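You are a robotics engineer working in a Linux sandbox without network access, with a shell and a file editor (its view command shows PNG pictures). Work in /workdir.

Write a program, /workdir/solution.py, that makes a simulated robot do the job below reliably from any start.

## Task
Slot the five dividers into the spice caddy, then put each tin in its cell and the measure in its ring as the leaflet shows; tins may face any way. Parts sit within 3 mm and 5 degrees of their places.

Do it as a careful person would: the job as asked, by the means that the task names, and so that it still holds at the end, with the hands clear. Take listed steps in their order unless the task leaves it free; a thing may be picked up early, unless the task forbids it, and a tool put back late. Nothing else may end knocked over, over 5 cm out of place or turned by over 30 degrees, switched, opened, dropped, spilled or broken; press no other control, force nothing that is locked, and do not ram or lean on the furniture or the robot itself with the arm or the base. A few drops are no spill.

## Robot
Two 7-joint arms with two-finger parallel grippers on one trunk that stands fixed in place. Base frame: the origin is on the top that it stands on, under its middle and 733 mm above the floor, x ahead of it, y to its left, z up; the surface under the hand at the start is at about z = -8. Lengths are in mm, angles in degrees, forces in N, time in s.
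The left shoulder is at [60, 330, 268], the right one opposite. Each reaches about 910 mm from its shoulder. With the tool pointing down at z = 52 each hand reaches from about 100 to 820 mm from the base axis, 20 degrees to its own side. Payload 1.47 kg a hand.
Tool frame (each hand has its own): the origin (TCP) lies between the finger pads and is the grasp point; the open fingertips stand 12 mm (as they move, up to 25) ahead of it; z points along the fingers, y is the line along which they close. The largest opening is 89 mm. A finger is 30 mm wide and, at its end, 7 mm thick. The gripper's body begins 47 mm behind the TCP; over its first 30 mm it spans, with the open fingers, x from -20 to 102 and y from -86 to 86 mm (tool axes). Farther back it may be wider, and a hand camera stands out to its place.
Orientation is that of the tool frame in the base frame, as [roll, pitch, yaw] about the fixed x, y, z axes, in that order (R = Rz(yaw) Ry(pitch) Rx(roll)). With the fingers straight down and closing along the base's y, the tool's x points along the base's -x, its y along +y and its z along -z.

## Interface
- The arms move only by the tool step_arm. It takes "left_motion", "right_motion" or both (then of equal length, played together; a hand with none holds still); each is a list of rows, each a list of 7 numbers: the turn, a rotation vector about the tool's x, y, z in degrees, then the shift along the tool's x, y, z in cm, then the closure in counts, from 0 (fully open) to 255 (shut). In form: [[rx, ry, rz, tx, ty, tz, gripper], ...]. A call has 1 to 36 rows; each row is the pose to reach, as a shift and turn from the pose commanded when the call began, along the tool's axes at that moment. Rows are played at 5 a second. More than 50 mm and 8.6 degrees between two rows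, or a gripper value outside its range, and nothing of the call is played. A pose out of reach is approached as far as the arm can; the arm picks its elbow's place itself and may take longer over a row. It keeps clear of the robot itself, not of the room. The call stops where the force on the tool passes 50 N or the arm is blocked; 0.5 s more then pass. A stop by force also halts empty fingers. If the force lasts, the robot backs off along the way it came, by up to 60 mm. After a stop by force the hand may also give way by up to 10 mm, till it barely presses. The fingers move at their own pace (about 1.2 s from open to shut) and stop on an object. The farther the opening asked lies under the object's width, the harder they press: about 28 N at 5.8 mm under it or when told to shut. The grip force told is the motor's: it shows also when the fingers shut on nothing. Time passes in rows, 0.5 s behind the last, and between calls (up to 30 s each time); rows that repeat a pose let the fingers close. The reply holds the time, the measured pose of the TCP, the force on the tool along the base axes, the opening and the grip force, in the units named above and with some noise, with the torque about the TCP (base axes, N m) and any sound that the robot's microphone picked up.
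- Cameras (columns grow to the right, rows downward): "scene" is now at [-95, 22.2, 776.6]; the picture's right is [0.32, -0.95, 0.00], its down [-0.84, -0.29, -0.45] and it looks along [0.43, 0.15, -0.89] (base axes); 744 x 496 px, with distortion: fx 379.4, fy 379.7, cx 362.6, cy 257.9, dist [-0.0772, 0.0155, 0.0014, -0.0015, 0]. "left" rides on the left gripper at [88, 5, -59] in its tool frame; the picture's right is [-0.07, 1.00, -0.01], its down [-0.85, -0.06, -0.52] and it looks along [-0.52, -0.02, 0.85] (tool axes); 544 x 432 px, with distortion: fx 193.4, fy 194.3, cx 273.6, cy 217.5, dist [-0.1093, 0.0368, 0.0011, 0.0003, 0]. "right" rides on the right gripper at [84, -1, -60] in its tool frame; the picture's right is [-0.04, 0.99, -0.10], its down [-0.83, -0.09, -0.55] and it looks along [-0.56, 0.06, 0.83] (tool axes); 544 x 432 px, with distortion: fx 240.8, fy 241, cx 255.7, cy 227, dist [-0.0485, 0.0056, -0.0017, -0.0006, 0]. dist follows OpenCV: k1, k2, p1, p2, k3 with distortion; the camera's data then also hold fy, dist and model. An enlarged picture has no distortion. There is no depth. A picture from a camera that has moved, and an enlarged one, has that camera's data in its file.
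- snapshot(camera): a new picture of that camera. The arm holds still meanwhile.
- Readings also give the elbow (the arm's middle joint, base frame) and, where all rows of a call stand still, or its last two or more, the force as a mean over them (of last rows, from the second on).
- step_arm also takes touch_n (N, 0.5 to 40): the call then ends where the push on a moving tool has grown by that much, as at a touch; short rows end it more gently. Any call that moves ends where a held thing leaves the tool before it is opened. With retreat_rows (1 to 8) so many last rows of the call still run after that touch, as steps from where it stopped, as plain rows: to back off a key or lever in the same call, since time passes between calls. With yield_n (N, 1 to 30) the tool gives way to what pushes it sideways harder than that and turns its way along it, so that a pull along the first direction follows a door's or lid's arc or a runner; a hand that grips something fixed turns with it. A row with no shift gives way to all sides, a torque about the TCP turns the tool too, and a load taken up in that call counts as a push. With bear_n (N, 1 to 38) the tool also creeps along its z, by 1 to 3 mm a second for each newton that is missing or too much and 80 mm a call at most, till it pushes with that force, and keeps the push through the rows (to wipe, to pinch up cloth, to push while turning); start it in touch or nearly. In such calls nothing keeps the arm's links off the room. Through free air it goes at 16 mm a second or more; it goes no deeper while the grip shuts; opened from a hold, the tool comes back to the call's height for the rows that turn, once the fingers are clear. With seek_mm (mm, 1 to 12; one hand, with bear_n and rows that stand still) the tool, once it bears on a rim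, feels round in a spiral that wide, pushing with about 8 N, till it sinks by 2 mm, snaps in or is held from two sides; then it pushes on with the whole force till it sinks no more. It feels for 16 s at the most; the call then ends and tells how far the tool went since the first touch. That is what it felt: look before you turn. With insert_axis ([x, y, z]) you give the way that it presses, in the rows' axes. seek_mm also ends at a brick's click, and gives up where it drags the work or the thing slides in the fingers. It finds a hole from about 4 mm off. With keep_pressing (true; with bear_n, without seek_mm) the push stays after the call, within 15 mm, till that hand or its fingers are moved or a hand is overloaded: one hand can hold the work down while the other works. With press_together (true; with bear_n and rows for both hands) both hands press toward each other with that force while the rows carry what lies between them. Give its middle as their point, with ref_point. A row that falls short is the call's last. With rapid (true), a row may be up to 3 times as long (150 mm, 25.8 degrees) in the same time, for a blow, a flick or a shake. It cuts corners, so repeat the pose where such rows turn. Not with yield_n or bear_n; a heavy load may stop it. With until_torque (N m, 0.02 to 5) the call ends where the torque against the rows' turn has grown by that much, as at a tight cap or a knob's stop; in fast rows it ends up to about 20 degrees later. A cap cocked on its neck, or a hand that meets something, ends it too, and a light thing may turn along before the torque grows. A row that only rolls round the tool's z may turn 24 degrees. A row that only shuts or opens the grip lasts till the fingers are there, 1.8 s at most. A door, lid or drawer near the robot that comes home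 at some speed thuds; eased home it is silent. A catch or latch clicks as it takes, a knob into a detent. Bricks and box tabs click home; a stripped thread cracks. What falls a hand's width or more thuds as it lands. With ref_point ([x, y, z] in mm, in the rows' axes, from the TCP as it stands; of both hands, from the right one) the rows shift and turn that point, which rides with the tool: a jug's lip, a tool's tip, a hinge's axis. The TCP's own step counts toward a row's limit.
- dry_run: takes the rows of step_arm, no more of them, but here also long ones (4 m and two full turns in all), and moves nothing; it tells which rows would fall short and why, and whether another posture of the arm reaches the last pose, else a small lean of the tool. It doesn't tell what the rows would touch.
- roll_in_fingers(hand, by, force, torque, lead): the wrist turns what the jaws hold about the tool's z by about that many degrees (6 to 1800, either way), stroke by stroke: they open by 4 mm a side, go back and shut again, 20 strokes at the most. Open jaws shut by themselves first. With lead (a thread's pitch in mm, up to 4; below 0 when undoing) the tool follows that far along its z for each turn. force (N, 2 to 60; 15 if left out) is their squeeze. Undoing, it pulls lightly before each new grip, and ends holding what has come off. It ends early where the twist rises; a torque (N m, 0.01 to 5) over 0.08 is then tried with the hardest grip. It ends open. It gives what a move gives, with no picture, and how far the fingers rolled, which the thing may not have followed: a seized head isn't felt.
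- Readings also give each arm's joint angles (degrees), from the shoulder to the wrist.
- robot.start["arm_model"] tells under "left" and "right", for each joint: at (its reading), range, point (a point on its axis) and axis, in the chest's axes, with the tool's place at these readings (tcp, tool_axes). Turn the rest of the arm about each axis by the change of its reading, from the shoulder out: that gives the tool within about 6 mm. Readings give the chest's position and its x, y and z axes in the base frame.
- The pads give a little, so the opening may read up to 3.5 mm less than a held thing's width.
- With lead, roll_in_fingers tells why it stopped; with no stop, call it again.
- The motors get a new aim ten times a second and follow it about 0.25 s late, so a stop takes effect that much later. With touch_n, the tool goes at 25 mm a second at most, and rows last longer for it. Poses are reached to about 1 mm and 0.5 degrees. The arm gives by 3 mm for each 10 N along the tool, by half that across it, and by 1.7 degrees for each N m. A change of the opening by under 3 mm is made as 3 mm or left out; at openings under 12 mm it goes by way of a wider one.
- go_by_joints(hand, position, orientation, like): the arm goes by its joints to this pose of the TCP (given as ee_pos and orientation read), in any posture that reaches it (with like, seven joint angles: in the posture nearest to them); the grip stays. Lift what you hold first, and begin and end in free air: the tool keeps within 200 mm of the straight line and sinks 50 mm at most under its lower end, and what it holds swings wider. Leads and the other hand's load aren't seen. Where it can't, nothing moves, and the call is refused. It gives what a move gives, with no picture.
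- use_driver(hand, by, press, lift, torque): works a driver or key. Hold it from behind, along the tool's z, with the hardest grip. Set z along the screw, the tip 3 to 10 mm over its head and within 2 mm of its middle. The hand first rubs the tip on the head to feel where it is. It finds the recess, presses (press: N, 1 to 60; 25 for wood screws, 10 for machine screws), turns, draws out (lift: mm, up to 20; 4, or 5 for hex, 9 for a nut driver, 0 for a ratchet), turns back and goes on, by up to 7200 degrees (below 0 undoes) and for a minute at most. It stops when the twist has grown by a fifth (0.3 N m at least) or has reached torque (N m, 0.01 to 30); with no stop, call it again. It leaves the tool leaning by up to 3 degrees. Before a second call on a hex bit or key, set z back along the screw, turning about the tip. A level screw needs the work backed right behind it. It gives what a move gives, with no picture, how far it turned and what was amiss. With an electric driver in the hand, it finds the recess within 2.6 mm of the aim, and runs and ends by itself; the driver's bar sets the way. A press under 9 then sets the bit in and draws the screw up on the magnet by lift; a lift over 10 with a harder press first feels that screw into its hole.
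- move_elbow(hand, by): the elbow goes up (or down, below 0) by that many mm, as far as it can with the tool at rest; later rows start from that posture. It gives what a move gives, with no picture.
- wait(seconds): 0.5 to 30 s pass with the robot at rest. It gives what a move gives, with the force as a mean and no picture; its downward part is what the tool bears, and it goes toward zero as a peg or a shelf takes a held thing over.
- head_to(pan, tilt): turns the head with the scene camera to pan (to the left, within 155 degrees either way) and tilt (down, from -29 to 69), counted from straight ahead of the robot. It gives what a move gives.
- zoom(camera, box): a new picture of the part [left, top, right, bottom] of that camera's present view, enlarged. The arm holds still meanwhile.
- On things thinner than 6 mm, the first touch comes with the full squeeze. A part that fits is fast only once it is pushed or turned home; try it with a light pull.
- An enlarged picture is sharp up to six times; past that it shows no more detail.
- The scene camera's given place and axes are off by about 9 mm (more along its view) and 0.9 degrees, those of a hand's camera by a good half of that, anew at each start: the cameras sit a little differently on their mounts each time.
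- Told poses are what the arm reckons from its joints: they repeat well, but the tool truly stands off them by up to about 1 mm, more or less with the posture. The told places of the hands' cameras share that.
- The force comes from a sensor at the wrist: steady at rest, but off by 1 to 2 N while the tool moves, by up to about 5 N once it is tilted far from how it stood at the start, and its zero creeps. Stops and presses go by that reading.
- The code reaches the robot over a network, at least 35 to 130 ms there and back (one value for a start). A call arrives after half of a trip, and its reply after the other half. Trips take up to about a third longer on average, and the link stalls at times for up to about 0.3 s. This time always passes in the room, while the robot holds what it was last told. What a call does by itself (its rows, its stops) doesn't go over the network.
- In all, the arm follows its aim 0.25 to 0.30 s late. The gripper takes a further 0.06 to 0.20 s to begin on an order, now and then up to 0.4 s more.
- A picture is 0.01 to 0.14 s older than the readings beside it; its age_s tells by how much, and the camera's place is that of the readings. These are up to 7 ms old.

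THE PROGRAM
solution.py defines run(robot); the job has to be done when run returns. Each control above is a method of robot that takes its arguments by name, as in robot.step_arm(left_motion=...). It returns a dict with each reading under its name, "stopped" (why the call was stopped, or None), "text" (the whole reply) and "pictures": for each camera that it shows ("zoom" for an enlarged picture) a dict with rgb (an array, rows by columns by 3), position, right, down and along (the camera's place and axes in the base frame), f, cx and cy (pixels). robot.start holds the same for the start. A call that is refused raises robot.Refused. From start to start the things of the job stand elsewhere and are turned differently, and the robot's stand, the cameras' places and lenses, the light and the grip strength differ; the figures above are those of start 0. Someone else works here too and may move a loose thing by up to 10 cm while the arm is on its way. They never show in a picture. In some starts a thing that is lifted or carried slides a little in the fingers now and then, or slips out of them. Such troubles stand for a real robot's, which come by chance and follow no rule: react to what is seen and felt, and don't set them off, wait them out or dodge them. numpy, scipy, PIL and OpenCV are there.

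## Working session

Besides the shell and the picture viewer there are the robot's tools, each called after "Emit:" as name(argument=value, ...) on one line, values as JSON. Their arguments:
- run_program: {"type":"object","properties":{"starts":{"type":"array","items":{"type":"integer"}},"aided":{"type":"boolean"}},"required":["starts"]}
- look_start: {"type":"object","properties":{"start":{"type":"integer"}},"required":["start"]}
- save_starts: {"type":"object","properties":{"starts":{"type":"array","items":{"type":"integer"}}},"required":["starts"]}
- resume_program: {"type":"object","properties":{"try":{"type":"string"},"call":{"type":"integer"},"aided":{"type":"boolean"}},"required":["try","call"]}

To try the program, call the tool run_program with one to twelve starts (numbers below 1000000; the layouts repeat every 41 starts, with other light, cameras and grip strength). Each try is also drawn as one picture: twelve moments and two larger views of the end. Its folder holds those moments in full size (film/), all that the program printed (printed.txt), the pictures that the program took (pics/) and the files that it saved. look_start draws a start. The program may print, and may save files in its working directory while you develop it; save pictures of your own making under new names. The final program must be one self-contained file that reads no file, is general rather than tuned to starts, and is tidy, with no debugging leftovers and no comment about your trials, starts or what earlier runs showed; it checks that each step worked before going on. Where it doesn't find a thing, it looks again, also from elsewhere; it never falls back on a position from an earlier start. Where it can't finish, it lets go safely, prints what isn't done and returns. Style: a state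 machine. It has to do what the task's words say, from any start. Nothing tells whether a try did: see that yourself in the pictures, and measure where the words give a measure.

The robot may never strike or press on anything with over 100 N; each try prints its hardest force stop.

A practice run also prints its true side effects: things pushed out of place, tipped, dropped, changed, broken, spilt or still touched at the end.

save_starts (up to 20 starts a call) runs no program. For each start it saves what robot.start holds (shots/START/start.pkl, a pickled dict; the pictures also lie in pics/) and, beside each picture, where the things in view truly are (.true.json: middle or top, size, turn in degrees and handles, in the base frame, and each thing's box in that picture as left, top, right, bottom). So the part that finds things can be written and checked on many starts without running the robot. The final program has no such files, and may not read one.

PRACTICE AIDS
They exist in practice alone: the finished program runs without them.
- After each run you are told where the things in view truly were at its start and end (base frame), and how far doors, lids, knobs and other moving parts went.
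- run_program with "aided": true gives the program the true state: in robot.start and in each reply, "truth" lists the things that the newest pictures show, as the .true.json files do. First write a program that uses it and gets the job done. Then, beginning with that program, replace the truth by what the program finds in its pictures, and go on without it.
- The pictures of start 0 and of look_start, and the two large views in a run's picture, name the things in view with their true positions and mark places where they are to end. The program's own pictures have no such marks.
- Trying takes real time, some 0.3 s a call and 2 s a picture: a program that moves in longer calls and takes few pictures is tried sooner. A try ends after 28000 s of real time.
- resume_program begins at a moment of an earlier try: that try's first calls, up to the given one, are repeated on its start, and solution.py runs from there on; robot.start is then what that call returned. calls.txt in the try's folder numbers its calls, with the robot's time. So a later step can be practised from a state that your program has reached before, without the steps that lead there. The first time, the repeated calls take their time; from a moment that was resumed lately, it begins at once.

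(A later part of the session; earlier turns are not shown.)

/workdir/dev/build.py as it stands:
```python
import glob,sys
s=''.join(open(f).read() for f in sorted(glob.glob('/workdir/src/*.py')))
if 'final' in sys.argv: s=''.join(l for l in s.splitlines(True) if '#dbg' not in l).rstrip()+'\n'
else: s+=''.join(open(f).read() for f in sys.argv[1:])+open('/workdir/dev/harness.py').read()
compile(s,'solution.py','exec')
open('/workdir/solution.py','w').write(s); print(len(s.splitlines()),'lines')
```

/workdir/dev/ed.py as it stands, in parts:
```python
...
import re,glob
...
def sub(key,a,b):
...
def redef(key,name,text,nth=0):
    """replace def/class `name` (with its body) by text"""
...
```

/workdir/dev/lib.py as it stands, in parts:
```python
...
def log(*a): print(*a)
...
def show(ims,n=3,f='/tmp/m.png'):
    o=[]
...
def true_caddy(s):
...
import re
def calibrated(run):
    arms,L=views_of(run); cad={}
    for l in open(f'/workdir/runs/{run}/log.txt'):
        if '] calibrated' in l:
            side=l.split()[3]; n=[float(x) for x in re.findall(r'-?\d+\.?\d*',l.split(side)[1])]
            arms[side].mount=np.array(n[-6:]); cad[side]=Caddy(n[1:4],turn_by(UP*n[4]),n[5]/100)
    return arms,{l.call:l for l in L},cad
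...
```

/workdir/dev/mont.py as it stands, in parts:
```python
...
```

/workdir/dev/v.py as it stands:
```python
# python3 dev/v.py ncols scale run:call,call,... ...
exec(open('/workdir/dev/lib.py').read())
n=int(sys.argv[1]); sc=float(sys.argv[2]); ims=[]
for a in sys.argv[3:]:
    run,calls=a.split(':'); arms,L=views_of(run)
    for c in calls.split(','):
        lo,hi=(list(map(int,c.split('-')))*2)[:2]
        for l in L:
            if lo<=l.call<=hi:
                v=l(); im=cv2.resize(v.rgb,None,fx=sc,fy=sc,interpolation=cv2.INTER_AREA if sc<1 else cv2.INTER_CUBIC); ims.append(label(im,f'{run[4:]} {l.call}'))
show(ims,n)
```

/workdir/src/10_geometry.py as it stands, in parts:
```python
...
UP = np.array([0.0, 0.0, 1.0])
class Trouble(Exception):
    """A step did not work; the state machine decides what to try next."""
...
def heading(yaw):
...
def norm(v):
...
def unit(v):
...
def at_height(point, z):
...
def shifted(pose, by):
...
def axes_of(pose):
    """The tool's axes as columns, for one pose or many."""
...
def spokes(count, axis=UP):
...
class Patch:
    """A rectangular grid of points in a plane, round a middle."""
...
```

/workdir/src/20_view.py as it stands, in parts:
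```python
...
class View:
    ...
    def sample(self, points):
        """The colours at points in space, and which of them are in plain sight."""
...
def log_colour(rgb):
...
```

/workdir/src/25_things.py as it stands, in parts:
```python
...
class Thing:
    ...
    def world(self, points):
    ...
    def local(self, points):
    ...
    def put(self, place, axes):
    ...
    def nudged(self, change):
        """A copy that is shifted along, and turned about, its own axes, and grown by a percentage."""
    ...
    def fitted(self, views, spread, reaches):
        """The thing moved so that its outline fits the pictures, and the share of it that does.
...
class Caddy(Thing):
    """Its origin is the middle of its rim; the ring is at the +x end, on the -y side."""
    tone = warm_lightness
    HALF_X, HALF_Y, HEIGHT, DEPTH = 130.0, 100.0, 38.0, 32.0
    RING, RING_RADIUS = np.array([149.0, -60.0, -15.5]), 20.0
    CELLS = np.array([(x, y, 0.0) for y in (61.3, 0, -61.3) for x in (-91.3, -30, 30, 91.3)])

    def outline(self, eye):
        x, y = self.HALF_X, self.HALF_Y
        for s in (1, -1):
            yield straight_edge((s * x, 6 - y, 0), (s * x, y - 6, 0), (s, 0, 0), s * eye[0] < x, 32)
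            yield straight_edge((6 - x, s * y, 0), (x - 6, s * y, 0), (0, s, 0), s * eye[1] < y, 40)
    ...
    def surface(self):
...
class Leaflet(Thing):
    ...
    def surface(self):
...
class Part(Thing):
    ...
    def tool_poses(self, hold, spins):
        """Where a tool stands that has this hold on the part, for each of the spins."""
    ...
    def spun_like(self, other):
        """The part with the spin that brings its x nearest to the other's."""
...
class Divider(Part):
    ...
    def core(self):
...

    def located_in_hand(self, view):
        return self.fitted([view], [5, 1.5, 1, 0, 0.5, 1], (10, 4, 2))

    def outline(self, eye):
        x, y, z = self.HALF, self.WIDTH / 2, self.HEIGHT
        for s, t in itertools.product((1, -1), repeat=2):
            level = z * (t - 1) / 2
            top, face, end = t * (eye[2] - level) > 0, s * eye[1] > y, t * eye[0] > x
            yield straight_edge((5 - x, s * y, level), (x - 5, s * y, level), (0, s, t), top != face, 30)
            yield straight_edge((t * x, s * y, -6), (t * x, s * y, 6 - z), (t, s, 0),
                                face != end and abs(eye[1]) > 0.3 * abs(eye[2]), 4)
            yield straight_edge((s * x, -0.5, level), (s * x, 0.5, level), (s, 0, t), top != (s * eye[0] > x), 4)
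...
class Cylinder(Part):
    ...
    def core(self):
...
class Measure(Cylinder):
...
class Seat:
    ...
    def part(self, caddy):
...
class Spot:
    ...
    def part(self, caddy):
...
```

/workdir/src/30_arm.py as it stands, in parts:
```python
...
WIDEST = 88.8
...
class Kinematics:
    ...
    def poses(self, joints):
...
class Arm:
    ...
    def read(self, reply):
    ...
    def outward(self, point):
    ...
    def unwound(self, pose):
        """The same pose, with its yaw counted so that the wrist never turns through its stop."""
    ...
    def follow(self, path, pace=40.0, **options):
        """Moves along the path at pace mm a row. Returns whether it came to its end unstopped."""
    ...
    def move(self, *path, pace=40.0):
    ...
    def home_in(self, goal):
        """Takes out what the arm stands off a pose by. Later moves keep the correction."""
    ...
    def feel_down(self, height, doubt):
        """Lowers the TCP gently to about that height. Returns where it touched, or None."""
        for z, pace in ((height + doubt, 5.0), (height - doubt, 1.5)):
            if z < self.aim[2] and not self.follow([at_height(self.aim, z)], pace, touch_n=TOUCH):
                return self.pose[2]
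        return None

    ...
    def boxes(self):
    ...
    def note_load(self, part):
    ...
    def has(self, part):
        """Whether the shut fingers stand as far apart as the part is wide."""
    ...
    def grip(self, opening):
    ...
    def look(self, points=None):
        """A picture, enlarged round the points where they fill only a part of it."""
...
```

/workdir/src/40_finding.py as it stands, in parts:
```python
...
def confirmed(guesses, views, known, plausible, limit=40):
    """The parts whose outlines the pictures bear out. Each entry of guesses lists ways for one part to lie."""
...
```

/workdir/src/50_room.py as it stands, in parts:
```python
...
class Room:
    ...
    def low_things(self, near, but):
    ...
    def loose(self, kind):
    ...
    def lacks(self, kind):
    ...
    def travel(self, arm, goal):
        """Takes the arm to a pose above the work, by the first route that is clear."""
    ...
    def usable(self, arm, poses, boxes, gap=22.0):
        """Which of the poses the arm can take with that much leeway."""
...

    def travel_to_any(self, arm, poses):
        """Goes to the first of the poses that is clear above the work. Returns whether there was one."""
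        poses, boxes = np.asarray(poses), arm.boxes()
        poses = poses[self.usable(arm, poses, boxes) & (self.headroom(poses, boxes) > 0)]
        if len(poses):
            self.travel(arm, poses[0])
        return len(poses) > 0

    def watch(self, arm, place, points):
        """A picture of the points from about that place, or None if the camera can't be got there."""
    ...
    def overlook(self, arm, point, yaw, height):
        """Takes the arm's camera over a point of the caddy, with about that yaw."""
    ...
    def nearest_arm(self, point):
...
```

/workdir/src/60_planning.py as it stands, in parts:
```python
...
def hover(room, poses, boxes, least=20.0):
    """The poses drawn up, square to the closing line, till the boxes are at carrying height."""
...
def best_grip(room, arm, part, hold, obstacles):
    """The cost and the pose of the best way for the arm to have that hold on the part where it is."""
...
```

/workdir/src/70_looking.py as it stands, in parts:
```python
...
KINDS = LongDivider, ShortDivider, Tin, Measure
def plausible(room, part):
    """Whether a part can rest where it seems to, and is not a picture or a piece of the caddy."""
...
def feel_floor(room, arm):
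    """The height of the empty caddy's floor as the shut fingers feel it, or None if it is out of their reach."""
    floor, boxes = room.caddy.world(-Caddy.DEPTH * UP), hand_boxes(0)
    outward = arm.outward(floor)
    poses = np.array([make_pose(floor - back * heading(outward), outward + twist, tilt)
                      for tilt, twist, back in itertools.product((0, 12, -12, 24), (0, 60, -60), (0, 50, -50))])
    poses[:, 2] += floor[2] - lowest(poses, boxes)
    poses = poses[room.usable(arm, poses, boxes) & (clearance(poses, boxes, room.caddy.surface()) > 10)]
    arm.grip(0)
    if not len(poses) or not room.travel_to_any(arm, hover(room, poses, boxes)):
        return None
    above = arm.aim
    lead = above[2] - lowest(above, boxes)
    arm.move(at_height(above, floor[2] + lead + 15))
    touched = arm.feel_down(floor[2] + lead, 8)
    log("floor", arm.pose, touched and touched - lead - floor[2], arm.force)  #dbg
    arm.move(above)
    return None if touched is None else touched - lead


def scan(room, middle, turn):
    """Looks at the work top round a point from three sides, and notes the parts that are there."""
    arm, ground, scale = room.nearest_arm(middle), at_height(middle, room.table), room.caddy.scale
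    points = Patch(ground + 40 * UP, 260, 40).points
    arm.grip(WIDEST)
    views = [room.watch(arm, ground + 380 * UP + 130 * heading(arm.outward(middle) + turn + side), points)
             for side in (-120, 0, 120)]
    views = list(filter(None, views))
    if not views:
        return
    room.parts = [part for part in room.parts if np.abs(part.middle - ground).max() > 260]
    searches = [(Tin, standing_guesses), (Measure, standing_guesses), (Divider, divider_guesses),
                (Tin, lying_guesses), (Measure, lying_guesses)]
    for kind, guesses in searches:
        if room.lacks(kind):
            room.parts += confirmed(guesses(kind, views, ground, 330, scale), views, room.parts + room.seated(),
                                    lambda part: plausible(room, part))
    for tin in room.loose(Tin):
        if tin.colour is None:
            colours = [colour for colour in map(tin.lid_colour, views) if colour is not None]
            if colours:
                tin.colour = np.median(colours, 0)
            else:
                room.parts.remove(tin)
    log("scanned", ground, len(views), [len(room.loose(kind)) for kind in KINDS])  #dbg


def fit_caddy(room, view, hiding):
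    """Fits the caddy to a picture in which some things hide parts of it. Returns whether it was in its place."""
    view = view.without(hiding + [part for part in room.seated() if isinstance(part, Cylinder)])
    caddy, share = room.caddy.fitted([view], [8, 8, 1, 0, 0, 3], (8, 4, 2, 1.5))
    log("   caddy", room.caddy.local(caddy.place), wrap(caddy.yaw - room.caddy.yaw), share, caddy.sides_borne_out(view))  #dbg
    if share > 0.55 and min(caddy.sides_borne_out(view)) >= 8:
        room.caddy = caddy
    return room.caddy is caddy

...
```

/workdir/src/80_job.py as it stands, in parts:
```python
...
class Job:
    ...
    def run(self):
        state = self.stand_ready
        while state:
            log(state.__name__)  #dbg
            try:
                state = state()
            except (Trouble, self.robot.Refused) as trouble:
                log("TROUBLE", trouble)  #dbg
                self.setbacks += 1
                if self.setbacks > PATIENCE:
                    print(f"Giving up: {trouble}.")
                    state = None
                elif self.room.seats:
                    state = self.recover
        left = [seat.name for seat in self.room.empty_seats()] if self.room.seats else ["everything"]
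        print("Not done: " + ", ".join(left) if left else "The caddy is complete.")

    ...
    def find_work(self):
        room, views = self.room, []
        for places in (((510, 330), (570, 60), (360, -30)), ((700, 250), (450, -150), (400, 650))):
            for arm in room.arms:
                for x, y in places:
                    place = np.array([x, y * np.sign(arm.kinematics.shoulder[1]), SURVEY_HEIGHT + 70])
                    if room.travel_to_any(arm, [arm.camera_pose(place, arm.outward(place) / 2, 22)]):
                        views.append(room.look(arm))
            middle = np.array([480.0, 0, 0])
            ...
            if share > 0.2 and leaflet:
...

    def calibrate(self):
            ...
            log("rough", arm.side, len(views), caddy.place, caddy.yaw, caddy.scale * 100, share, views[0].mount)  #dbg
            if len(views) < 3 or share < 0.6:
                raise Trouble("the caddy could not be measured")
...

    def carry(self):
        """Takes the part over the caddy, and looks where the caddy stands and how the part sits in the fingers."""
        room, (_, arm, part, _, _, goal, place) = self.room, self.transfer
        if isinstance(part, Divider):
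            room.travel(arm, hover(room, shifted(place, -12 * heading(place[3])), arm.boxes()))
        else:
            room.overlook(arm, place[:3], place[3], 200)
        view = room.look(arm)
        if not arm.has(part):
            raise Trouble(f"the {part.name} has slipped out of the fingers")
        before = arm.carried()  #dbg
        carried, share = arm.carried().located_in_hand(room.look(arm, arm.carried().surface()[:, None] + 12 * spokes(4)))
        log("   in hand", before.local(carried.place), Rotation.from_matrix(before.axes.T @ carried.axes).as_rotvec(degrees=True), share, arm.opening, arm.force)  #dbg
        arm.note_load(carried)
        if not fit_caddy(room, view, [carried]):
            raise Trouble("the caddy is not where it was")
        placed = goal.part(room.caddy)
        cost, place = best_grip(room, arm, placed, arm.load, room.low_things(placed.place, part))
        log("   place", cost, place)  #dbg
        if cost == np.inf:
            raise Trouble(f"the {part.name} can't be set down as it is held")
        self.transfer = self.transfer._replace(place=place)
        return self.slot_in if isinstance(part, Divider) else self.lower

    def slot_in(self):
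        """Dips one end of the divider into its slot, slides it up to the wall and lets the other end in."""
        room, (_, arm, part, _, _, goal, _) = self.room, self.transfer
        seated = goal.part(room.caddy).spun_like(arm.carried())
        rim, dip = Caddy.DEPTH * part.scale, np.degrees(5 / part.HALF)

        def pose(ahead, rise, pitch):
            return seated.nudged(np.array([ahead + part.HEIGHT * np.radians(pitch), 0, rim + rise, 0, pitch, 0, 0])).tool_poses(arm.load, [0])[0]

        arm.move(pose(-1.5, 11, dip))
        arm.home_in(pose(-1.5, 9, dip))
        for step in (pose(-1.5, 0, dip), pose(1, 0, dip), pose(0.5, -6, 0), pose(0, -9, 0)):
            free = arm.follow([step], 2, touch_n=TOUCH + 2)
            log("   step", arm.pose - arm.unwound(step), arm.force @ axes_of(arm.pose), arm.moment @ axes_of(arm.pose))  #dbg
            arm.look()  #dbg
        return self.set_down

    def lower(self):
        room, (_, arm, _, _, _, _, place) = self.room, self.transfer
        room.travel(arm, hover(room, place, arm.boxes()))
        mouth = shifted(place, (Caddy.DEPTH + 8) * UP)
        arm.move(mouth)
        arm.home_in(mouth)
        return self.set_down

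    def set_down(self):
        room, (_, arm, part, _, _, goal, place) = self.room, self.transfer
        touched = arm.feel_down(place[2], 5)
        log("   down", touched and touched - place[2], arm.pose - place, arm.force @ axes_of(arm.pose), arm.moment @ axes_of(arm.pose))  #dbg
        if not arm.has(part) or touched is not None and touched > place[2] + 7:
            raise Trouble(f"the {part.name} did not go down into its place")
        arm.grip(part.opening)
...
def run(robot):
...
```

View /tmp/m.png

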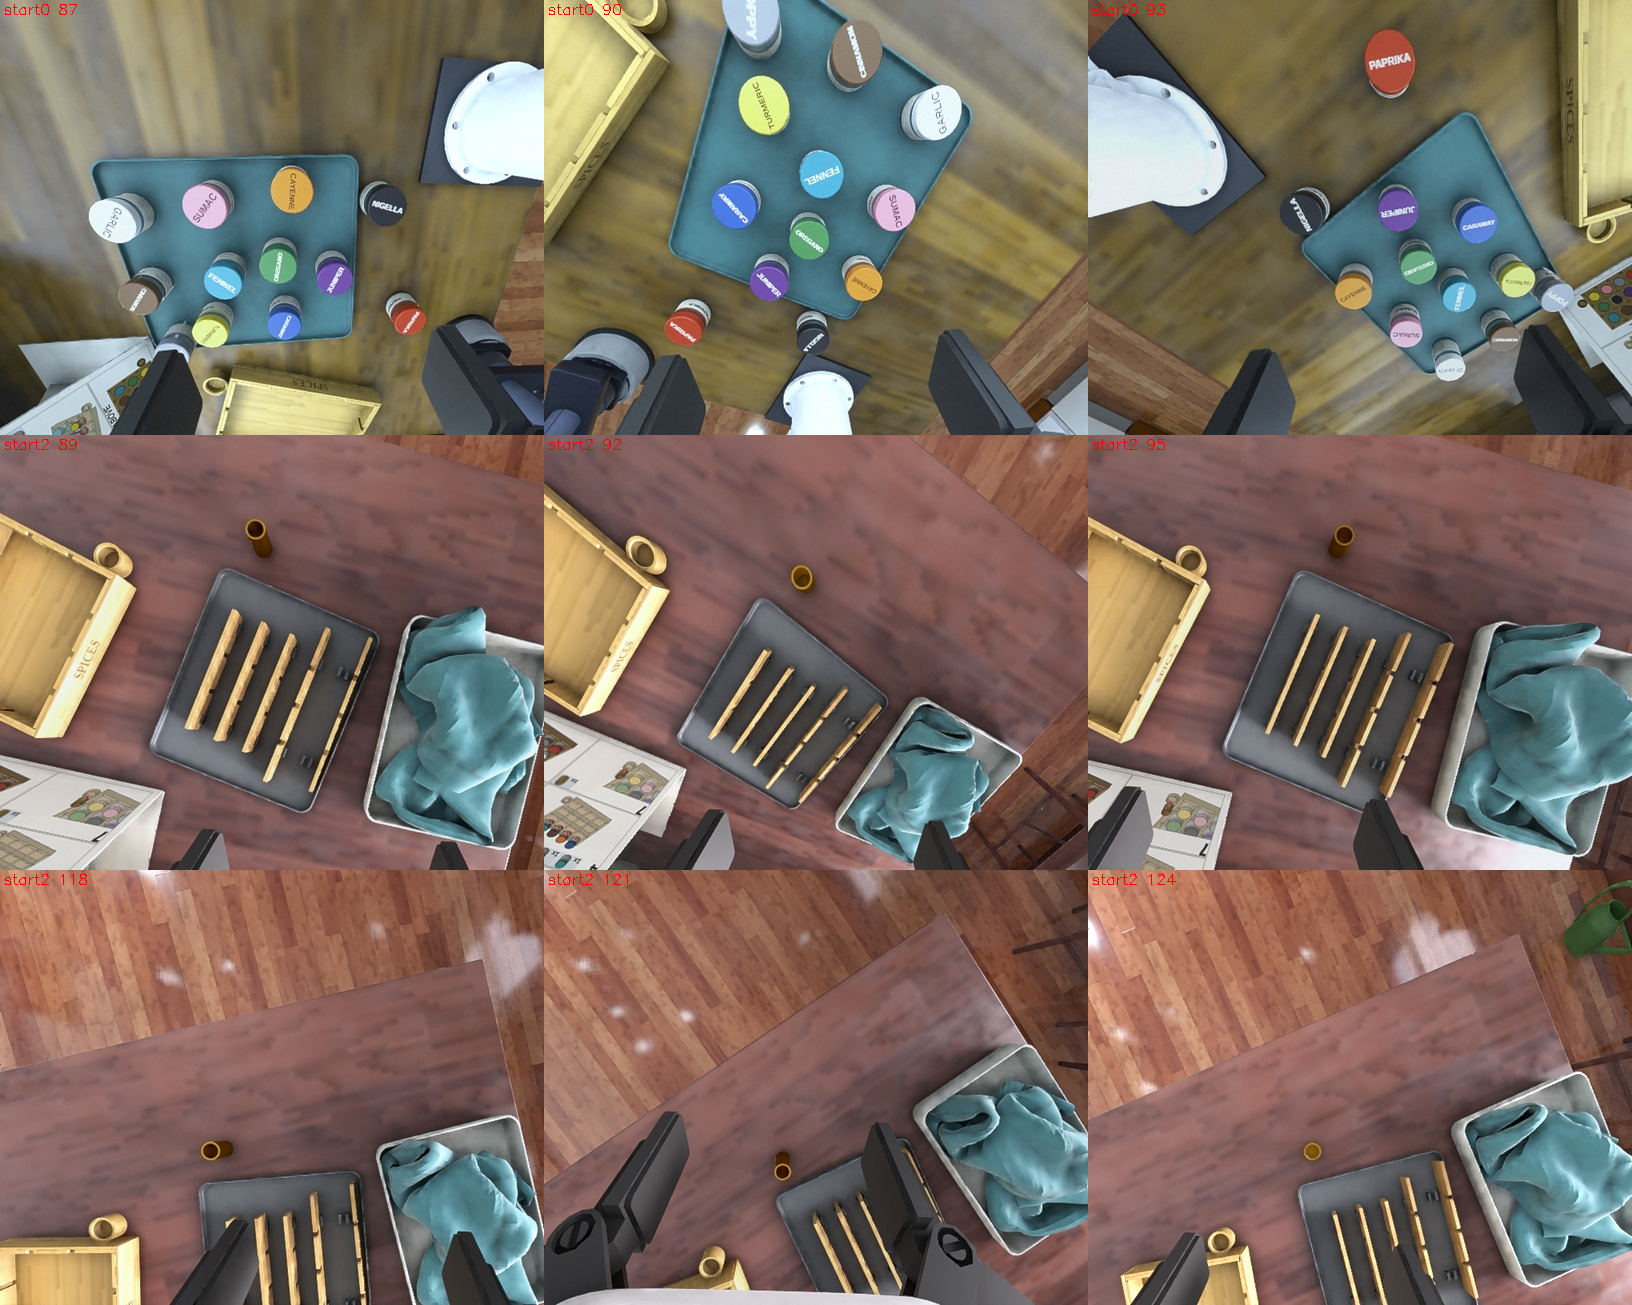

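```bash
cd /workdir && cat > /tmp/e.py <<'EOF'
exec(open('/workdir/dev/ed.py').read())
sub('25','38.0, 32.0','38.0, 28.0')
sub('30','- 30.5','- 30.0')
redef('30','home_in','')
sub('30','(height + doubt, 5.0), (height - doubt, 1.5)','(height + doubt, 3.0), (height - doubt, 1.5)')
sub('80','''        arm.move(mouth)
        arm.home_in(mouth)
''','''        arm.move(mouth)
''')
sub('70','''    arm.move(at_height(above, floor[2] + lead + 15))
    touched = arm.feel_down(floor[2] + lead, 8)
''','''    touched = arm.feel_down(floor[2] + lead, 6)
''')
sub('70','return None if touched is None else touched - lead','return None if touched is None or touched > floor[2] + lead + 6 else touched - lead')
sub('80','if len(views) < 3 or share < 0.6:','if len(views) < 3 or share < 0.85:')
sub('80','''                elif self.room.seats:
                    state = self.recover
''','''                else:
                    state = self.recover if self.room.seats else self.find_work
''')
sub('80','''            for arm in room.arms:
                for x, y in places:
''','''            for arm in room.arms:
                arm.grip(WIDEST)
                for x, y in places:
''')
redef('70','scan','''
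def scan(room, middle, turn):
    """Looks at the work top round a point from three sides, and notes the parts that are there."""
    arm, ground = room.nearest_arm(middle), at_height(middle, room.table)
    points = Patch(ground + 40 * UP, 260, 40).points
    arm.grip(WIDEST)
    views = [room.watch(arm, ground + 380 * UP + 130 * heading(arm.outward(middle) + turn + side), points)
             for side in (-120, 0, 120)]
    if any(views):
        take_stock(room, list(filter(None, views)), ground)


def take_stock(room, views, ground):
    """Replaces what is known of the parts round a point, as far as the pictures show them whole."""
    def in_sight(part):
        points = (part.core()[:, None] + 20 * spokes(8)).reshape(-1, 3)
        return (np.abs(points - ground).max() < SCAN_REACH
                and sum(view.sample(points)[1].all() for view in views) >= min(2, len(views)))

    room.parts = [part for part in room.parts if not in_sight(part)]
    for kind, guess in ((Tin, standing_guesses), (Measure, standing_guesses), (Divider, divider_guesses),
                        (Tin, lying_guesses), (Measure, lying_guesses)):
        if room.lacks(kind):
            found = confirmed(guess(kind, views, ground, SCAN_REACH + 20, room.caddy.scale), views,
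                              room.parts + room.seated(), lambda part: plausible(room, part))
            room.parts += filter(in_sight, found)
    for tin in room.loose(Tin):
        if tin.colour is None:
            colours = [colour for colour in map(tin.lid_colour, views) if colour is not None]
            if colours:
                tin.colour = np.median(colours, 0)
            else:
                room.parts.remove(tin)
    log("scanned", ground, len(views), [len(room.loose(kind)) for kind in KINDS])  #dbg
''')
sub('70','KINDS = ','SCAN_REACH = 350.0\nKINDS = ')
redef('25','located_in_hand','''
    def located_in_hand(self, view):
        """Fits it as it hangs under the camera. Its near end is where the colour along its top first changes."""
        xs = np.arange(self.HALF - 30, self.HALF + 20, 0.25)
        colours, seen = view.sample(self.world(Patch([xs.mean(), 0, 0], (0, 1), 0.25).points + (xs - xs.mean())[:, None] * [1, 0, 0]))
        steps = 10 * norm(ndimage.gaussian_filter1d(log_colour(colours.mean(0)), 2, axis=0, order=1)) * seen.all(0)
        ends = xs[(steps > 0.15) & (steps >= ndimage.maximum_filter1d(steps, 9))]
        log("   ends", ends - self.HALF, steps[np.isin(xs, ends)], steps[:80].max())  #dbg
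        slid = self.put(self.world([ends[0] - self.HALF, 0, 0]), self.axes) if len(ends) else self
        return slid.fitted([view], [0.3, 1.5, 0, 0, 0, 1], (2.5, 1.5))
''')
redef('80','carry','''
    def carry(self):
        """Takes the part over the caddy, and looks how it sits in the fingers and where the caddy stands."""
        room, (_, arm, part, _, _, goal, place) = self.room, self.transfer
        if isinstance(part, Divider):
            room.look(arm, arm.carried().world([[0, 0, 0], [part.HALF + 20, 0, 0]]))  #dbg
            if not room.travel_to_any(arm, [hover(room, shifted(place, ahead * heading(place[3])), arm.boxes())
                                            for ahead in (40, 20, -40, -12)], 5):
                raise Trouble(f"the {part.name} can't be taken over the caddy")
            view = room.look(arm, arm.carried().world([[part.HALF - 70, 0, 0], [part.HALF + 20, 0, 0]]))
        else:
            room.overlook(arm, place[:3], place[3], 200)
            view = room.look(arm, arm.carried().surface()[:, None] + 12 * spokes(4))
        if not arm.has(part):
            raise Trouble(f"the {part.name} has slipped out of the fingers")
        before = arm.carried()  #dbg
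        carried, share = arm.carried().located_in_hand(view)
        log("   in hand", before.local(carried.place), Rotation.from_matrix(before.axes.T @ carried.axes).as_rotvec(degrees=True), share, arm.opening, arm.force)  #dbg
        arm.note_load(carried)
        if isinstance(part, Divider):
            room.travel(arm, hover(room, shifted(place, -12 * heading(place[3])), arm.boxes()))
        if not fit_caddy(room, room.look(arm), [arm.carried()]):
            raise Trouble("the caddy is not where it was")
        placed = goal.part(room.caddy)
        cost, place = best_grip(room, arm, placed, arm.load, room.low_things(placed.place, part))
        if cost == np.inf:
            raise Trouble(f"the {part.name} can't be set down as it is held")
        self.transfer = self.transfer._replace(place=place)
        return self.slot_in if isinstance(part, Divider) else self.lower
''')
sub('50','def travel_to_any(self, arm, poses):','def travel_to_any(self, arm, poses, gap=22.0):')
sub('50','poses = poses[self.usable(arm, poses, boxes) & (self','poses = poses[self.usable(arm, poses, boxes, gap) & (self')
redef('80','slot_in','''
    def slot_in(self):
        """Dips the divider's near end into its slot, slides it up to the wall and lets the far end in."""
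        room, (_, arm, part, _, _, goal, _) = self.room, self.transfer
        seated = goal.part(room.caddy).spun_like(arm.carried())

        def pose(ahead, near, far):
            """With the divider's lower corners that much ahead of their places, and that high over the rim."""
            pitch = (far - near) / (2 * part.HALF * part.scale)
            change = [ahead + part.HEIGHT * pitch, 0, Caddy.DEPTH * part.scale + (near + far) / 2, 0, np.degrees(pitch), 0, 0]
            return seated.nudged(np.array(change)).tool_poses(arm.load, [0])[0]

        def tips(goal):
            free = arm.follow([goal], 0.6, until_torque=0.13)
            log("   tips", free, arm.pose - arm.unwound(goal), arm.force @ axes_of(arm.pose), arm.moment @ axes_of(arm.pose))  #dbg
            arm.look()  #dbg
            return free

        for ahead in (-1.5, -3.5):
            arm.move(pose(ahead, 6, 8))
            if tips(pose(ahead, -7, 8)):
                break
        else:
            raise Trouble(f"the {part.name}'s near end missed its slot")
        for ahead in ahead + np.array([2.0, 3.5, 5.0]):
            arm.move(pose(ahead, -7, 6), pace=2)
            if tips(pose(ahead, -7, -7)):
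                self.transfer = self.transfer._replace(place=at_height(arm.aim, self.transfer.place[2]))
                return self.set_down
        raise Trouble(f"the {part.name}'s far end missed its slot")
''')
EOF
python3 /tmp/e.py && python3 dev/build.py && sed -i "s/def calibrated(run):/def calibrated(run,key='calibrated'):/; s/if '\] calibrated' in l:/if '] '+key in l:/" dev/lib.py && python3 - <<'EOF'
exec(open('/workdir/dev/lib.py').read())
ims=[]
for run,calls,p in(('010_start2',(89,92,95,118,121,124),[697,-340,-145]),('010_start0',(76,79,82,157),[107,457,35])):
    arms,L,cad=calibrated(run,'rough'); V=[L[c]() for c in calls if c in L]; s=np.mean([c.scale for c in cad.values()])
    for H in(36,40,44,48,52):
        Measure.HEIGHT=H; m,sh=Measure(p,np.eye(3),s).fitted(V,[5,5,5],(5,4,3,2)); print(H,m.place,sh,(m.place[2]-true_caddy(int(run[-1]))[3])/s)
    for v in V:
        d=unit(m.middle-v.place); u=unit(np.cross(d,UP)); P=Patch(m.middle,35,0.25,u,np.cross(d,u)); ims.append(v.sample(P.points)[0]*1.4)
show(ims,5)
EOF
```

```text
1806 lines
36 [ 699.23 -337.4  -143.5 ] 0.774859287054409 39.89622091431416
40 [ 699.21 -337.39 -143.2 ] 0.7654784240150094 40.212836198941666
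44 [ 699.2  -337.4  -143.33] 0.6923076923076923 40.074091825302006
48 [ 699.24 -337.39 -143.4 ] 0.7443609022556391 39.992782854328794
52 [ 699.23 -337.38 -143.31] 0.7180451127819549 40.09869410782291
36 [107.14 457.62  30.18] 0.684931506849315 36.60210353483884
40 [107.46 457.66  31.42] 0.726027397260274 37.79212170498236
44 [107.4  457.66  31.24] 0.6621160409556314 37.62318348750394
48 [107.39 457.63  31.11] 0.6156462585034014 37.49341958630047
52 [107.44 457.66  31.19] 0.6348122866894198 37.574725099600776
```

Emit:
run_program(starts=[0,2,7], aided=true)

```text
start 0: the program ran to its end; ended at 653 s after 424 calls; force stops 0; side effects: sc short1 is still touched; picture: runs/011_start0/film.png
truly, at the start (base frame, mm): bamboo spice caddy middle [326.0, 167.0, 12.0], turned -16.0 degrees; long caddy divider middle [313.0, 608.0, 11.0], turned -177.0 degrees; long caddy divider middle [316.0, 561.0, 11.0], turned -177.0 degrees; short caddy divider middle [333.0, 515.0, 11.0], turned -164.0 degrees; short caddy divider middle [322.0, 467.0, 11.0], turned -177.0 degrees; short caddy divider middle [324.0, 420.0, 11.0], turned -177.0 degrees; caraway tin middle [318.0, -80.0, 26.0], turned 67.0 degrees; cayenne tin middle [306.0, -257.0, 26.0], turned 86.0 degrees; cinnamon tin middle [497.0, -124.0, 26.0], turned 53.0 degrees; fennel tin middle [392.0, -146.0, 26.0], turned 141.0 degrees; garlic tin middle [500.0, -220.0, 26.0], turned 54.0 degrees; juniper tin middle [252.0, -150.0, 26.0], turned -114.0 degrees; nigella tin middle [196.0, -242.0, 22.0], turned 167.0 degrees; oregano tin middle [324.0, -168.0, 26.0], turned -100.0 degrees; paprika tin middle [136.0, -80.0, 22.0], turned 69.0 degrees; poppy tin middle [475.0, -32.0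, 26.0], turned -156.0 degrees
truly, at the end (base frame, mm): bamboo spice caddy middle [326.0, 166.0, 12.0], turned -16.0 degrees; long caddy divider middle [315.0, 202.0, 17.0], turned 163.0 degrees; long caddy divider middle [297.0, 142.0, 17.0], turned 163.0 degrees; short caddy divider middle [306.0, 171.0, 17.0], turned 74.0 degrees; short caddy divider middle [244.0, 189.0, 42.0], turned 75.0 degrees; short caddy divider middle [365.0, 154.0, 17.0], turned 73.0 degrees; caraway tin middle [318.0, -80.0, 26.0], turned 67.0 degrees; cayenne tin middle [306.0, -257.0, 26.0], turned 86.0 degrees; cinnamon tin middle [497.0, -124.0, 26.0], turned 53.0 degrees; fennel tin middle [392.0, -146.0, 26.0], turned 141.0 degrees; garlic tin middle [500.0, -220.0, 26.0], turned 54.0 degrees; juniper tin middle [252.0, -150.0, 26.0], turned -114.0 degrees; nigella tin middle [196.0, -242.0, 22.0], turned 167.0 degrees; oregano tin middle [324.0, -168.0, 26.0], turned -100.0 degrees; paprika tin middle [136.0, -80.0, 22.0], turned 69.0 degrees; poppy tin middle [475.0, -32.0, 26.0], turned -156.0 degrees
Giving up: the short divider did not go down into its place.
Not done: short divider 1, tin 1 of row 1, tin 2 of row 1, tin 3 of row 1, tin 4 of row 1, tin 1 of row 2, tin 2 of row 2, tin 3 of row 2, tin 4 of row 2, tin 1 of row 3, tin 2 of row 3, tin 3 of row 3, tin 4 of row 3, measure

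start 2: the program ran to its end; ended at 267 s after 188 calls; force stops 0; side effects: sc long1 is still touched; picture: runs/011_start2/film.png
truly, at the start (base frame, mm): bamboo spice caddy middle [534.0, -50.0, -163.0], turned -17.0 degrees; long caddy divider middle [477.0, -492.0, -164.0], turned -11.0 degrees; long caddy divider middle [480.0, -429.0, -164.0], turned -12.0 degrees; short caddy divider middle [489.0, -388.0, -164.0], turned -12.0 degrees; short caddy divider middle [498.0, -347.0, -164.0], turned -12.0 degrees; short caddy divider middle [507.0, -306.0, -164.0], turned -12.0 degrees; caraway tin middle [401.0, 369.0, -151.0], turned -173.0 degrees; cayenne tin middle [581.0, 363.0, -151.0], turned -11.0 degrees; cinnamon tin middle [396.0, 288.0, -151.0], turned 146.0 degrees; fennel tin middle [481.0, 167.0, -151.0], turned 24.0 degrees; garlic tin middle [449.0, 331.0, -151.0], turned -112.0 degrees; juniper tin middle [755.0, 208.0, -155.0], turned 70.0 degrees; nigella tin middle [482.0, 284.0, -151.0], turned -2.0 degrees; oregano tin middle [625.0, 186.0, -151.0], turned -156.0 degrees; paprika tin middle [777.0, 276.0, -155.0], turned -158.0 degrees; poppy tin middle [579.0, 276.0, -151.0], turned 85.0 degrees
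truly, at the end (base frame, mm): bamboo spice caddy middle [537.0, -50.0, -163.0], turned -17.0 degrees; long caddy divider middle [477.0, -492.0, -164.0], turned -11.0 degrees; long caddy divider middle [528.0, -17.0, -140.0], turned -17.0 degrees; short caddy divider middle [489.0, -388.0, -164.0], turned -12.0 degrees; short caddy divider middle [498.0, -347.0, -164.0], turned -12.0 degrees; short caddy divider middle [507.0, -306.0, -164.0], turned -12.0 degrees; caraway tin middle [401.0, 369.0, -151.0], turned -173.0 degrees; cayenne tin middle [581.0, 363.0, -151.0], turned -11.0 degrees; cinnamon tin middle [396.0, 288.0, -151.0], turned 146.0 degrees; fennel tin middle [481.0, 167.0, -151.0], turned 24.0 degrees; garlic tin middle [449.0, 331.0, -151.0], turned -112.0 degrees; juniper tin middle [755.0, 208.0, -155.0], turned 70.0 degrees; nigella tin middle [482.0, 284.0, -151.0], turned -2.0 degrees; oregano tin middle [625.0, 186.0, -151.0], turned -156.0 degrees; paprika tin middle [777.0, 276.0, -155.0], turned -158.0 degrees; poppy tin middle [579.0, 276.0, -151.0], turned 85.0 degrees
Giving up: the long divider did not go down into its place.
Not done: long divider 1, long divider 2, short divider 1, short divider 2, short divider 3, tin 1 of row 1, tin 2 of row 1, tin 3 of row 1, tin 4 of row 1, tin 1 of row 2, tin 2 of row 2, tin 3 of row 2, tin 4 of row 2, tin 1 of row 3, tin 2 of row 3, tin 3 of row 3, tin 4 of row 3, measure

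start 7: the program ran to its end; ended at 358 s after 244 calls; force stops 0; side effects: sc long1 is still touched; picture: runs/011_start7/film.png
truly, at the start (base frame, mm): bamboo spice caddy middle [525.0, 11.0, -164.0], turned 174.0 degrees; long caddy divider middle [528.0, -417.0, -165.0], turned -3.0 degrees; long caddy divider middle [530.0, -373.0, -165.0], turned -3.0 degrees; short caddy divider middle [533.0, -328.0, -165.0], turned -3.0 degrees; short caddy divider middle [535.0, -283.0, -165.0], turned -3.0 degrees; short caddy divider middle [539.0, -259.0, -165.0], turned -3.0 degrees; caraway tin middle [405.0, 267.0, -151.0], turned -42.0 degrees; cayenne tin middle [769.0, 201.0, -155.0], turned 19.0 degrees; cinnamon tin middle [384.0, 359.0, -151.0], turned -71.0 degrees; fennel tin middle [713.0, 361.0, -155.0], turned 133.0 degrees; garlic tin middle [472.0, 422.0, -151.0], turned 28.0 degrees; juniper tin middle [530.0, 423.0, -151.0], turned -9.0 degrees; nigella tin middle [376.0, 419.0, -151.0], turned -168.0 degrees; oregano tin middle [610.0, 353.0, -151.0], turned -144.0 degrees; paprika tin middle [468.0, 332.0, -151.0], turned -7.0 degrees; poppy tin middle [598.0, 264.0, -151.0], turned 158.0 degrees
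truly, at the end (base frame, mm): bamboo spice caddy middle [526.0, 11.0, -164.0], turned 174.0 degrees; long caddy divider middle [528.0, -417.0, -165.0], turned -3.0 degrees; long caddy divider middle [549.0, 40.0, -134.0], turned -6.0 degrees; short caddy divider middle [533.0, -328.0, -165.0], turned -3.0 degrees; short caddy divider middle [535.0, -283.0, -165.0], turned -3.0 degrees; short caddy divider middle [539.0, -259.0, -165.0], turned -3.0 degrees; caraway tin middle [405.0, 267.0, -151.0], turned -42.0 degrees; cayenne tin middle [769.0, 201.0, -155.0], turned 19.0 degrees; cinnamon tin middle [384.0, 359.0, -151.0], turned -71.0 degrees; fennel tin middle [713.0, 361.0, -155.0], turned 133.0 degrees; garlic tin middle [472.0, 422.0, -151.0], turned 28.0 degrees; juniper tin middle [530.0, 423.0, -151.0], turned -9.0 degrees; nigella tin middle [376.0, 419.0, -151.0], turned -168.0 degrees; oregano tin middle [610.0, 353.0, -151.0], turned -144.0 degrees; paprika tin middle [468.0, 332.0, -151.0], turned -7.0 degrees; poppy tin middle [598.0, 264.0, -151.0], turned 158.0 degrees
Giving up: the long divider's far end missed its slot.
Not done: long divider 1, long divider 2, short divider 1, short divider 2, short divider 3, tin 1 of row 1, tin 2 of row 1, tin 3 of row 1, tin 4 of row 1, tin 1 of row 2, tin 2 of row 2, tin 3 of row 2, tin 4 of row 2, tin 1 of row 3, tin 2 of row 3, tin 3 of row 3, tin 4 of row 3, measure
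```

```bash
cd /workdir && cat > dev/l.sh <<'EOF'
#!/bin/bash
# l.sh run pattern [width]
grep -E "$2" /workdir/runs/$1/log.txt | sed -E 's/ +/ /g; s/\[ /[/g; s/ \]/]/g; s/np\.int64//g; s/^\[([0-9]+) [0-9]+s\]/\1/' | cut -c1-${3:-150}
EOF
chmod +x dev/l.sh; for s in 0 2 7; do echo == $s; dev/l.sh 011_start$s "rough|floor|calibrated|scanned|down |in hand|ends|close|TROUBLE|PLAN|pressed|tips| caddy \[" | awk '/scanned/{n++; if(n>2) next} {print}' | head -$((s==0?62:32)); done
```

```text
== 0
23 caddy [303.42 175.45 28.87] 163.75 1.05 0.77
41 rough right 6 [307.47 172.48 31.88] 163.62 104.38 1.0 [-0.03 3.13 -4.01 0.45 0.23 -0.6]
46 floor [307.7 172.7 27. 63.9 0.1 -0.] 0.17 [0. 0. 0.7]
47 calibrated right 6 [307.48 172.48 32.05] -16.35 104.37 1.0 [0.05 3.27 -4.14 0.47 0.22 -0.62]
63 rough left 5 [307.42 172.17 30.95] -16.36 104.47 1.0 [-0.42 -4.55 -2.87 0.05 0.31 0.27]
68 floor [308.3 171.8 27.6 -32.3 0.1 0.1] 1.72 [-2.4 0.8 6.7]
69 calibrated left 5 [307.28 172.09 32.68] -16.37 104.27 1.0 [-0.43 -3.33 -4.06 0.16 0.33 0.28]
82 scanned [254.56 519.4 -6.94] 3 [2, 3, 0, 1]
93 scanned [300.13 -179.12 -6.94] 3 [2, 3, 11, 1]
143 PLAN long divider 2 left 2.37 True [348.37 563.79 34.05 3.48 0.18 -0.] [328.48 133.26 40.31 -16.37 0. -0.]
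147 close [-0.26 -0.66 -0.32] 0.13 1.0 None 
157 ends [-0.75 8.75 17.] [1.63 0.25 0.2] 0.04
157 in hand [-0.63 1.08 0.] [0. 0. 0.06] 0.62 6.3 [0. 0. -0.3]
160 caddy [-0.18 0.13 0.09] -0.01 1.0 ((35), (77))
162 tips True [0.59 0.1 0.36 0.24 0.21 -0.2] [-0.1 0.25 0.61] [0.03 0.02 -0.]
165 tips True [0.09 0.8 -0.1 -0.06 0.1 0.] [-1.41 0.52 -0.1] [0.07 -0.03 -0.01]
168 down -0.2 [-0.21 0.5 -0.2 -0.06 0.1 0.] [-1.98 -0.04 -4.9] [0.03 -0.29 0.04]
173 pressed 0.06 [0. -0.3 0.4]
175 PLAN long divider 1 left 2.38 True [345.72 610.98 33.54 3.32 0.12 -0.] [345.97 193.46 40.4 -16.38 0. -0.]
179 close [-0.34 -0.89 -0.18] 0.12 1.0 None 
189 ends [-0.5 7.5 11.25 13.75 16.25] [1.35 0.17 3.34 0.17 2.96] 0.06
189 in hand [-0.51 0.81 -0.] [0. -0. 0.17] 0.67 6.3 [0.1 -0.1 -0.4]
192 caddy [0.4 -0.01 -0.26] 0.0 0.99 ((38), (77))
194 tips True [-0.2 0.46 0.33 -0.05 0.11 -0.29] [-0.06 0.03 0.6] [0.05 -0. -0.03]
197 tips True [-0.39 0.35 0.38 0.05 -0.2 -0.2] [-1.17 -0.07 0.3] [0.05 -0.02 0.01]
200 down -0.63 [-0.49 0.55 -0.63 0.05 -0.1 -0.1] [-0.54 -0.05 -0.1] [0.02 0.05 0.02]
205 pressed 0.53 [-0.3 -0.1 0.]
207 PLAN short divider 3 left 1.27 True [325.81 421.31 33.99 3.24 -0.15 0.] [367.56 154.5 40.13 -106.38 0. -0.]
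211 close [-0.84 -0.77 -0.42] 0.1 1.0 None 
221 ends [-0.75 8.75] [1.37 1.74] 0.04
221 in hand [-0.75 1.2 0.] [0. 0. -0.77] 0.81 6.3 [-0.3 -0.1 -0.3]
224 caddy [-0.18 -0.22 0.01] 0.0 1.0 ((57), (61))
226 tips True [-0.16 0.03 0.45 0.1 0.36 0.04] [-0.11 0.34 0.11] [0.01 0.01 0.02]
229 tips False [0.24 -0.96 2.86 -0.3 -1.5 0.1] [-0.06 -0.19 -0.3] [0.02 -0.04 0.04]
232 tips False [0.27 0.18 3.26 -0.3 -2. 0.1] [-0.48 0.14 0.12] [-0.01 -0.03 0.02]
235 tips False [0.89 1.42 2.56 -0.4 -1.7 0.1] [-0.26 0.18 0.01] [0.01 -0.05 0.01]
236 TROUBLE the short divider's far end missed its slot
241 caddy [-0.16 -0.08 0.34] -0.14 1.0 ((60), (57))
246 ends [-0.25 8.75] [1.35 1.71] 0.05
246 in hand [-0.22 0.07 -0.] [0. 0. 0.66] 0.65 6.3 [0.1 -0.1 -0.1]
249 caddy [0.26 -0.42 -0.09] 0.03 1.0 ((58), (61))
251 tips True [-0.33 -0.45 -0. -0.03 0.26 -0.11] [0.05 -0.22 0.2] [-0.04 0. 0.]
254 tips True [0.47 -0.03 0. -0.13 -0.1 0.] [-1. -0.22 0.2] [0.03 -0.03 0.03]
256 down 18.1 [0.17 0.27 18.1 -0.13 -0.1 0.] [-0.25 -0.86 0.5] [-0.01 -0.04 0.02]
256 TROUBLE the short divider did not go down into its place
261 caddy [-0.28 0.24 0.33] -0.02 1.0 ((60), (57))
266 ends [0. 8.25 11.] [1.38 1.66 0.37] 0.04
266 in hand [-0.01 -0.2 -0.] [0. -0. 0.14] 0.65 6.3 [-0.3 -0.3 -0.3]
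269 caddy [0.04 -0.05 -0.33] 0.01 1.0 ((58), (60))
271 tips True [-0.13 -0.94 -0.4 0.01 0.36 0.] [0.36 0.11 0.28] [0.01 -0.04 0.01]
274 tips True [0.27 -0.32 0. -0.09 0.2 -0.1] [-0.47 -0.17 -0.2] [0.04 -0.07 0.04]
277 down -0.5 [0.07 -0.02 -0.5 -0.09 0.1 -0.1] [0.33 -0.3 -0.6] [-0.01 -0.03 0.02]
282 pressed 0.25 [0.2 -0.3 0.3]
284 PLAN short divider 2 left 1.24 True [334.21 516.34 34.02 16.52 0.14 -0.] [307.06 171.72 40.4 -106.49 0. -0.]
288 close [-0.91 -0.48 -0.26] 0.03 1.0 None 
298 ends [0.25 16.5] [1. 1.54] 0.06
298 in hand [0.35 1.11 -0.] [0. -0. -0.01] 0.64 6.3 [0.1 -0.2 -0.4]
301 caddy [0.32 -0.11 0.19] -0.02 1.0 ((64), (66))
303 tips True [-0.4 -0.03 -0. 0.1 0.36 -0.] [0.05 -0.22 0.1] [-0.02 0.01 0.]
306 tips True [0.2 -0.41 -0.2 -0. -0.1 0.2] [-0.66 -0.12 0.2] [0. -0.03 0.]
309 down -0.6 [-0. -0.11 -0.6 -0. -0.1 0.1] [0.35 0.11 0.4] [0.01 -0.04 0.01]
314 pressed -0.25 [-0.2 -0.2 0.2]
== 2
23 caddy [523.55 -43.95 -145.61] 162.89 0.93 0.6
38 rough right 5 [516.96 -44.41 -145.69] 162.92 93.62 1.0 [-2.13 -0.54 -3.47 -0.22 0.26 0.04]
43 floor [517. -44.3 -147.1 32. 0. 0.] 0.63 [-0.1 -0.6 2.]
44 calibrated right 5 [516.95 -44.43 -145.06] -17.18 93.45 1.0 [-2.23 0.01 -3.67 -0.14 0.28 0.15]
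60 rough left 5 [517.86 -45.61 -147.07] -17.11 94.36 1.0 [-1.1 -1.82 -5.5 -0.8 -0.1 -0.12]
65 floor [517.4 -45.2 -146.4 -39.3 0. 0.1] 2.91 [-0.8 0.6 2.]
66 calibrated left 5 [517.8 -45.58 -144.15] -17.07 93.81 0.84 [-1.58 1.22 -6.62 -0.36 -0.01 -0.12]
84 scanned [566.49 302.31 -179.8] 3 [0, 0, 12, 0]
95 scanned [529.03 -396.69 -179.8] 3 [2, 3, 12, 1]
95 PLAN long divider 1 right 2.43 True [508.57 -435.23 -142.79 -12.46 0.12 0.] [552.97 -26.94 -136.56 -17.07 0. -0.]
99 close [2.29 0.19 -0.8] 0.65 1.0 None 
109 ends [-1.5 2.25 13. 16.5] [0.39 1.21 0.15 0.17] 0.02
109 in hand [-1.19 0.29 -0.] [-0. 0. -0.39] 0.65 5.5 [0.4 -0.2 -0.4]
112 caddy [-1.87 1.08 -1.49] -0.15 1.0 ((37), (78))
114 tips True [0.02 -0.23 -0.51 -0.17 0.08 0.08] [-0.14 -0.16 0.21] [-0.02 0.01 0.]
117 tips True [-1.07 0.7 -0.41 0.03 -0.1 -0.1] [-2.57 0.15 0.7] [-0.04 -0.13 0.04]
119 down 18.36 [-0.77 0.7 18.36 0.03 -0.1 -0.1] [-2.7 0.4 -0.19] [-0.02 -0.05 0.06]
119 TROUBLE the long divider did not go down into its place
124 caddy [1.09 0.24 0.09] -0.03 1.0 ((59), (70))
129 ends [-0.5 3.5 14.25 18.] [0.35 1.29 0.15 0.16] 0.02
129 in hand [-0.25 0.03 -0.] [0. 0. 0.02] 0.7 5.5 [0.1 -0.3 -0.1]
132 caddy [-0.55 -0.3 0.26] -0.02 1.0 ((38), (78))
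134 tips True [0.12 0.51 0.27 0.11 -0.12 -0.12] [-1.13 -0.29 -0.03] [-0.03 -0.04 -0.01]
137 tips True [-0.96 0.74 -0.13 0.11 -0.2 -0.2] [-3.62 -0.58 -0.79] [-0.04 -0.06 0.05]
139 down 14.23 [-0.66 0.54 14.23 0.11 -0.3 -0.3] [-2.24 -0.16 0.21] [-0.05 -0.11 0.03]
139 TROUBLE the long divider did not go down into its place
144 caddy [1.72 0.13 -0.44] -0.07 1.0 ((60), (70))
149 ends [-0.75 3.25 13.75 18.] [0.37 1.26 0.15 0.17] 0.02
149 in hand [-0.5 -0.19 0.] [0. -0. 0.01] 0.7 5.5 [0. 0.1 0.]
152 caddy [-0.65 0.26 0.38] -0.04 1.0 ((37), (78))
154 tips False [-0.48 0.41 3.96 -0.07 1.38 -0.12] [-0.09 -0.29 -0.1] [-0.05 0.01 0.01]
157 tips True [0.93 0.31 0.86 -0.17 0.28 -0.12] [-0.01 0. -0.2] [-0.06 0.03 0.02]
== 7
23 caddy [552.71 10.38 -157.8] 174.19 1.01 0.65
38 rough right 5 [544.29 9.49 -145.5] 174.04 99.53 1.0 [1.52 6.35 -1.1 -0.2 -0.44 0.1]
43 floor [544.6 9.8 -148.4 35.2 0.1 0.] 0.79 [-0.4 -0.1 0.5]
44 calibrated right 5 [544.32 9.42 -144.7] 173.98 99.34 1.0 [1.45 7.08 -1.36 -0.1 -0.44 0.15]
60 rough left 5 [545.32 9.28 -145.35] 174.29 99.8 1.0 [-3.2 5.34 -17.71 -0.45 -0.02 -0.09]
65 floor [545.6 9. -147.5 -33.4 0.1 0.2] 1.62 [-0.2 0. 0.]
66 calibrated left 5 [545.24 9.22 -143.73] 174.3 99.45 1.0 [-3.56 7.01 -18.25 -0.2 0.05 -0.08]
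84 scanned [580.17 358.76 -181.52] 3 [0, 0, 11, 0]
95 scanned [570.31 -341.17 -181.52] 3 [2, 3, 11, 1]
144 PLAN long divider 2 right 2.37 True [560.1 -374.35 -142.14 -3.19 -0.04 -0.] [577.89 35.94 -136.12 -5.7 0. -0.]
148 close [0.09 -0.1 -1.1] 0.54 1.0 None 
158 ends [-0.5] [1.98] 0.05
158 in hand [-0.39 -1.02 0.] [-0. -0. 0.28] 0.9 6.0 [-0.3 -0.3 0.2]
161 caddy [0.95 -0.23 -0.93] -0.31 1.0 ((35), (75))
163 tips True [0.61 0.06 0.24 0.19 0.07 0.12] [-0.31 -0.07 -0.08] [-0.02 0.05 0.01]
166 tips False [0.01 0.04 1.9 0.19 -1. 0.] [-1.16 0.53 -0.48] [0.06 -0.06 0.01]
169 tips True [-1.89 0. -0.2 0.29 -0.3 0.1] [-2.74 0.69 -0.39] [-0.02 -0.1 0.]
171 down 20.34 [-1.79 0.1 20.34 0.29 -0.2 0.1] [-3.22 0.94 -0.69] [-0.03 -0.04 0.01]
171 TROUBLE the long divider did not go down into its place
176 caddy [-0.55 -0.34 -0.45] -0.0 1.0 ((51), (66))
181 ends [0.25] [2.05] 0.06
181 in hand [0.24 0.05 -0.] [-0. 0. 0.19] 0.81 6.0 [-0.1 -0.1 0.3]
184 caddy [0.44 0.31 0.04] -0.04 1.0 ((35), (75))
186 tips True [0.52 -0.02 -0.06 -0.08 -0.03 -0.27] [-0.02 0.1 -0.5] [0.02 0.01 -0.]
189 tips False [0.32 -0.53 1.81 0.22 -0.8 -0.] [-1.76 0.4 0.32] [0.02 0.02 0.03]
192 tips True [-1.27 -0.07 -0.39 0.62 -0.1 0.] [-3.36 -0.46 -0.09] [0.03 -0.05 -0.04]
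194 down 20.25 [-1.27 0.03 20.25 0.42 -0. -0.1] [-3.23 0.85 -0.8] [0.03 0.01 0.04]
194 TROUBLE the long divider did not go down into its place
199 caddy [-0.43 -0.24 0.19] -0.01 1.0 ((52), (65))
204 ends [-0.25] [2.07] 0.05
204 in hand [-0.16 -0.18 -0.] [-0. -0. 0.] 0.86 6.0 [-0.1 0.2 0.2]
207 caddy [0.04 -0.1 -0.03] -0.06 1.0 ((35), (74))
```

```bash
cd /workdir && python3 dev/v.py 4 0.8 011_start0:157,189,221,230 011_start2:106,109,115,118 011_start7:155,158,164,170
```

```text
(no output)
```

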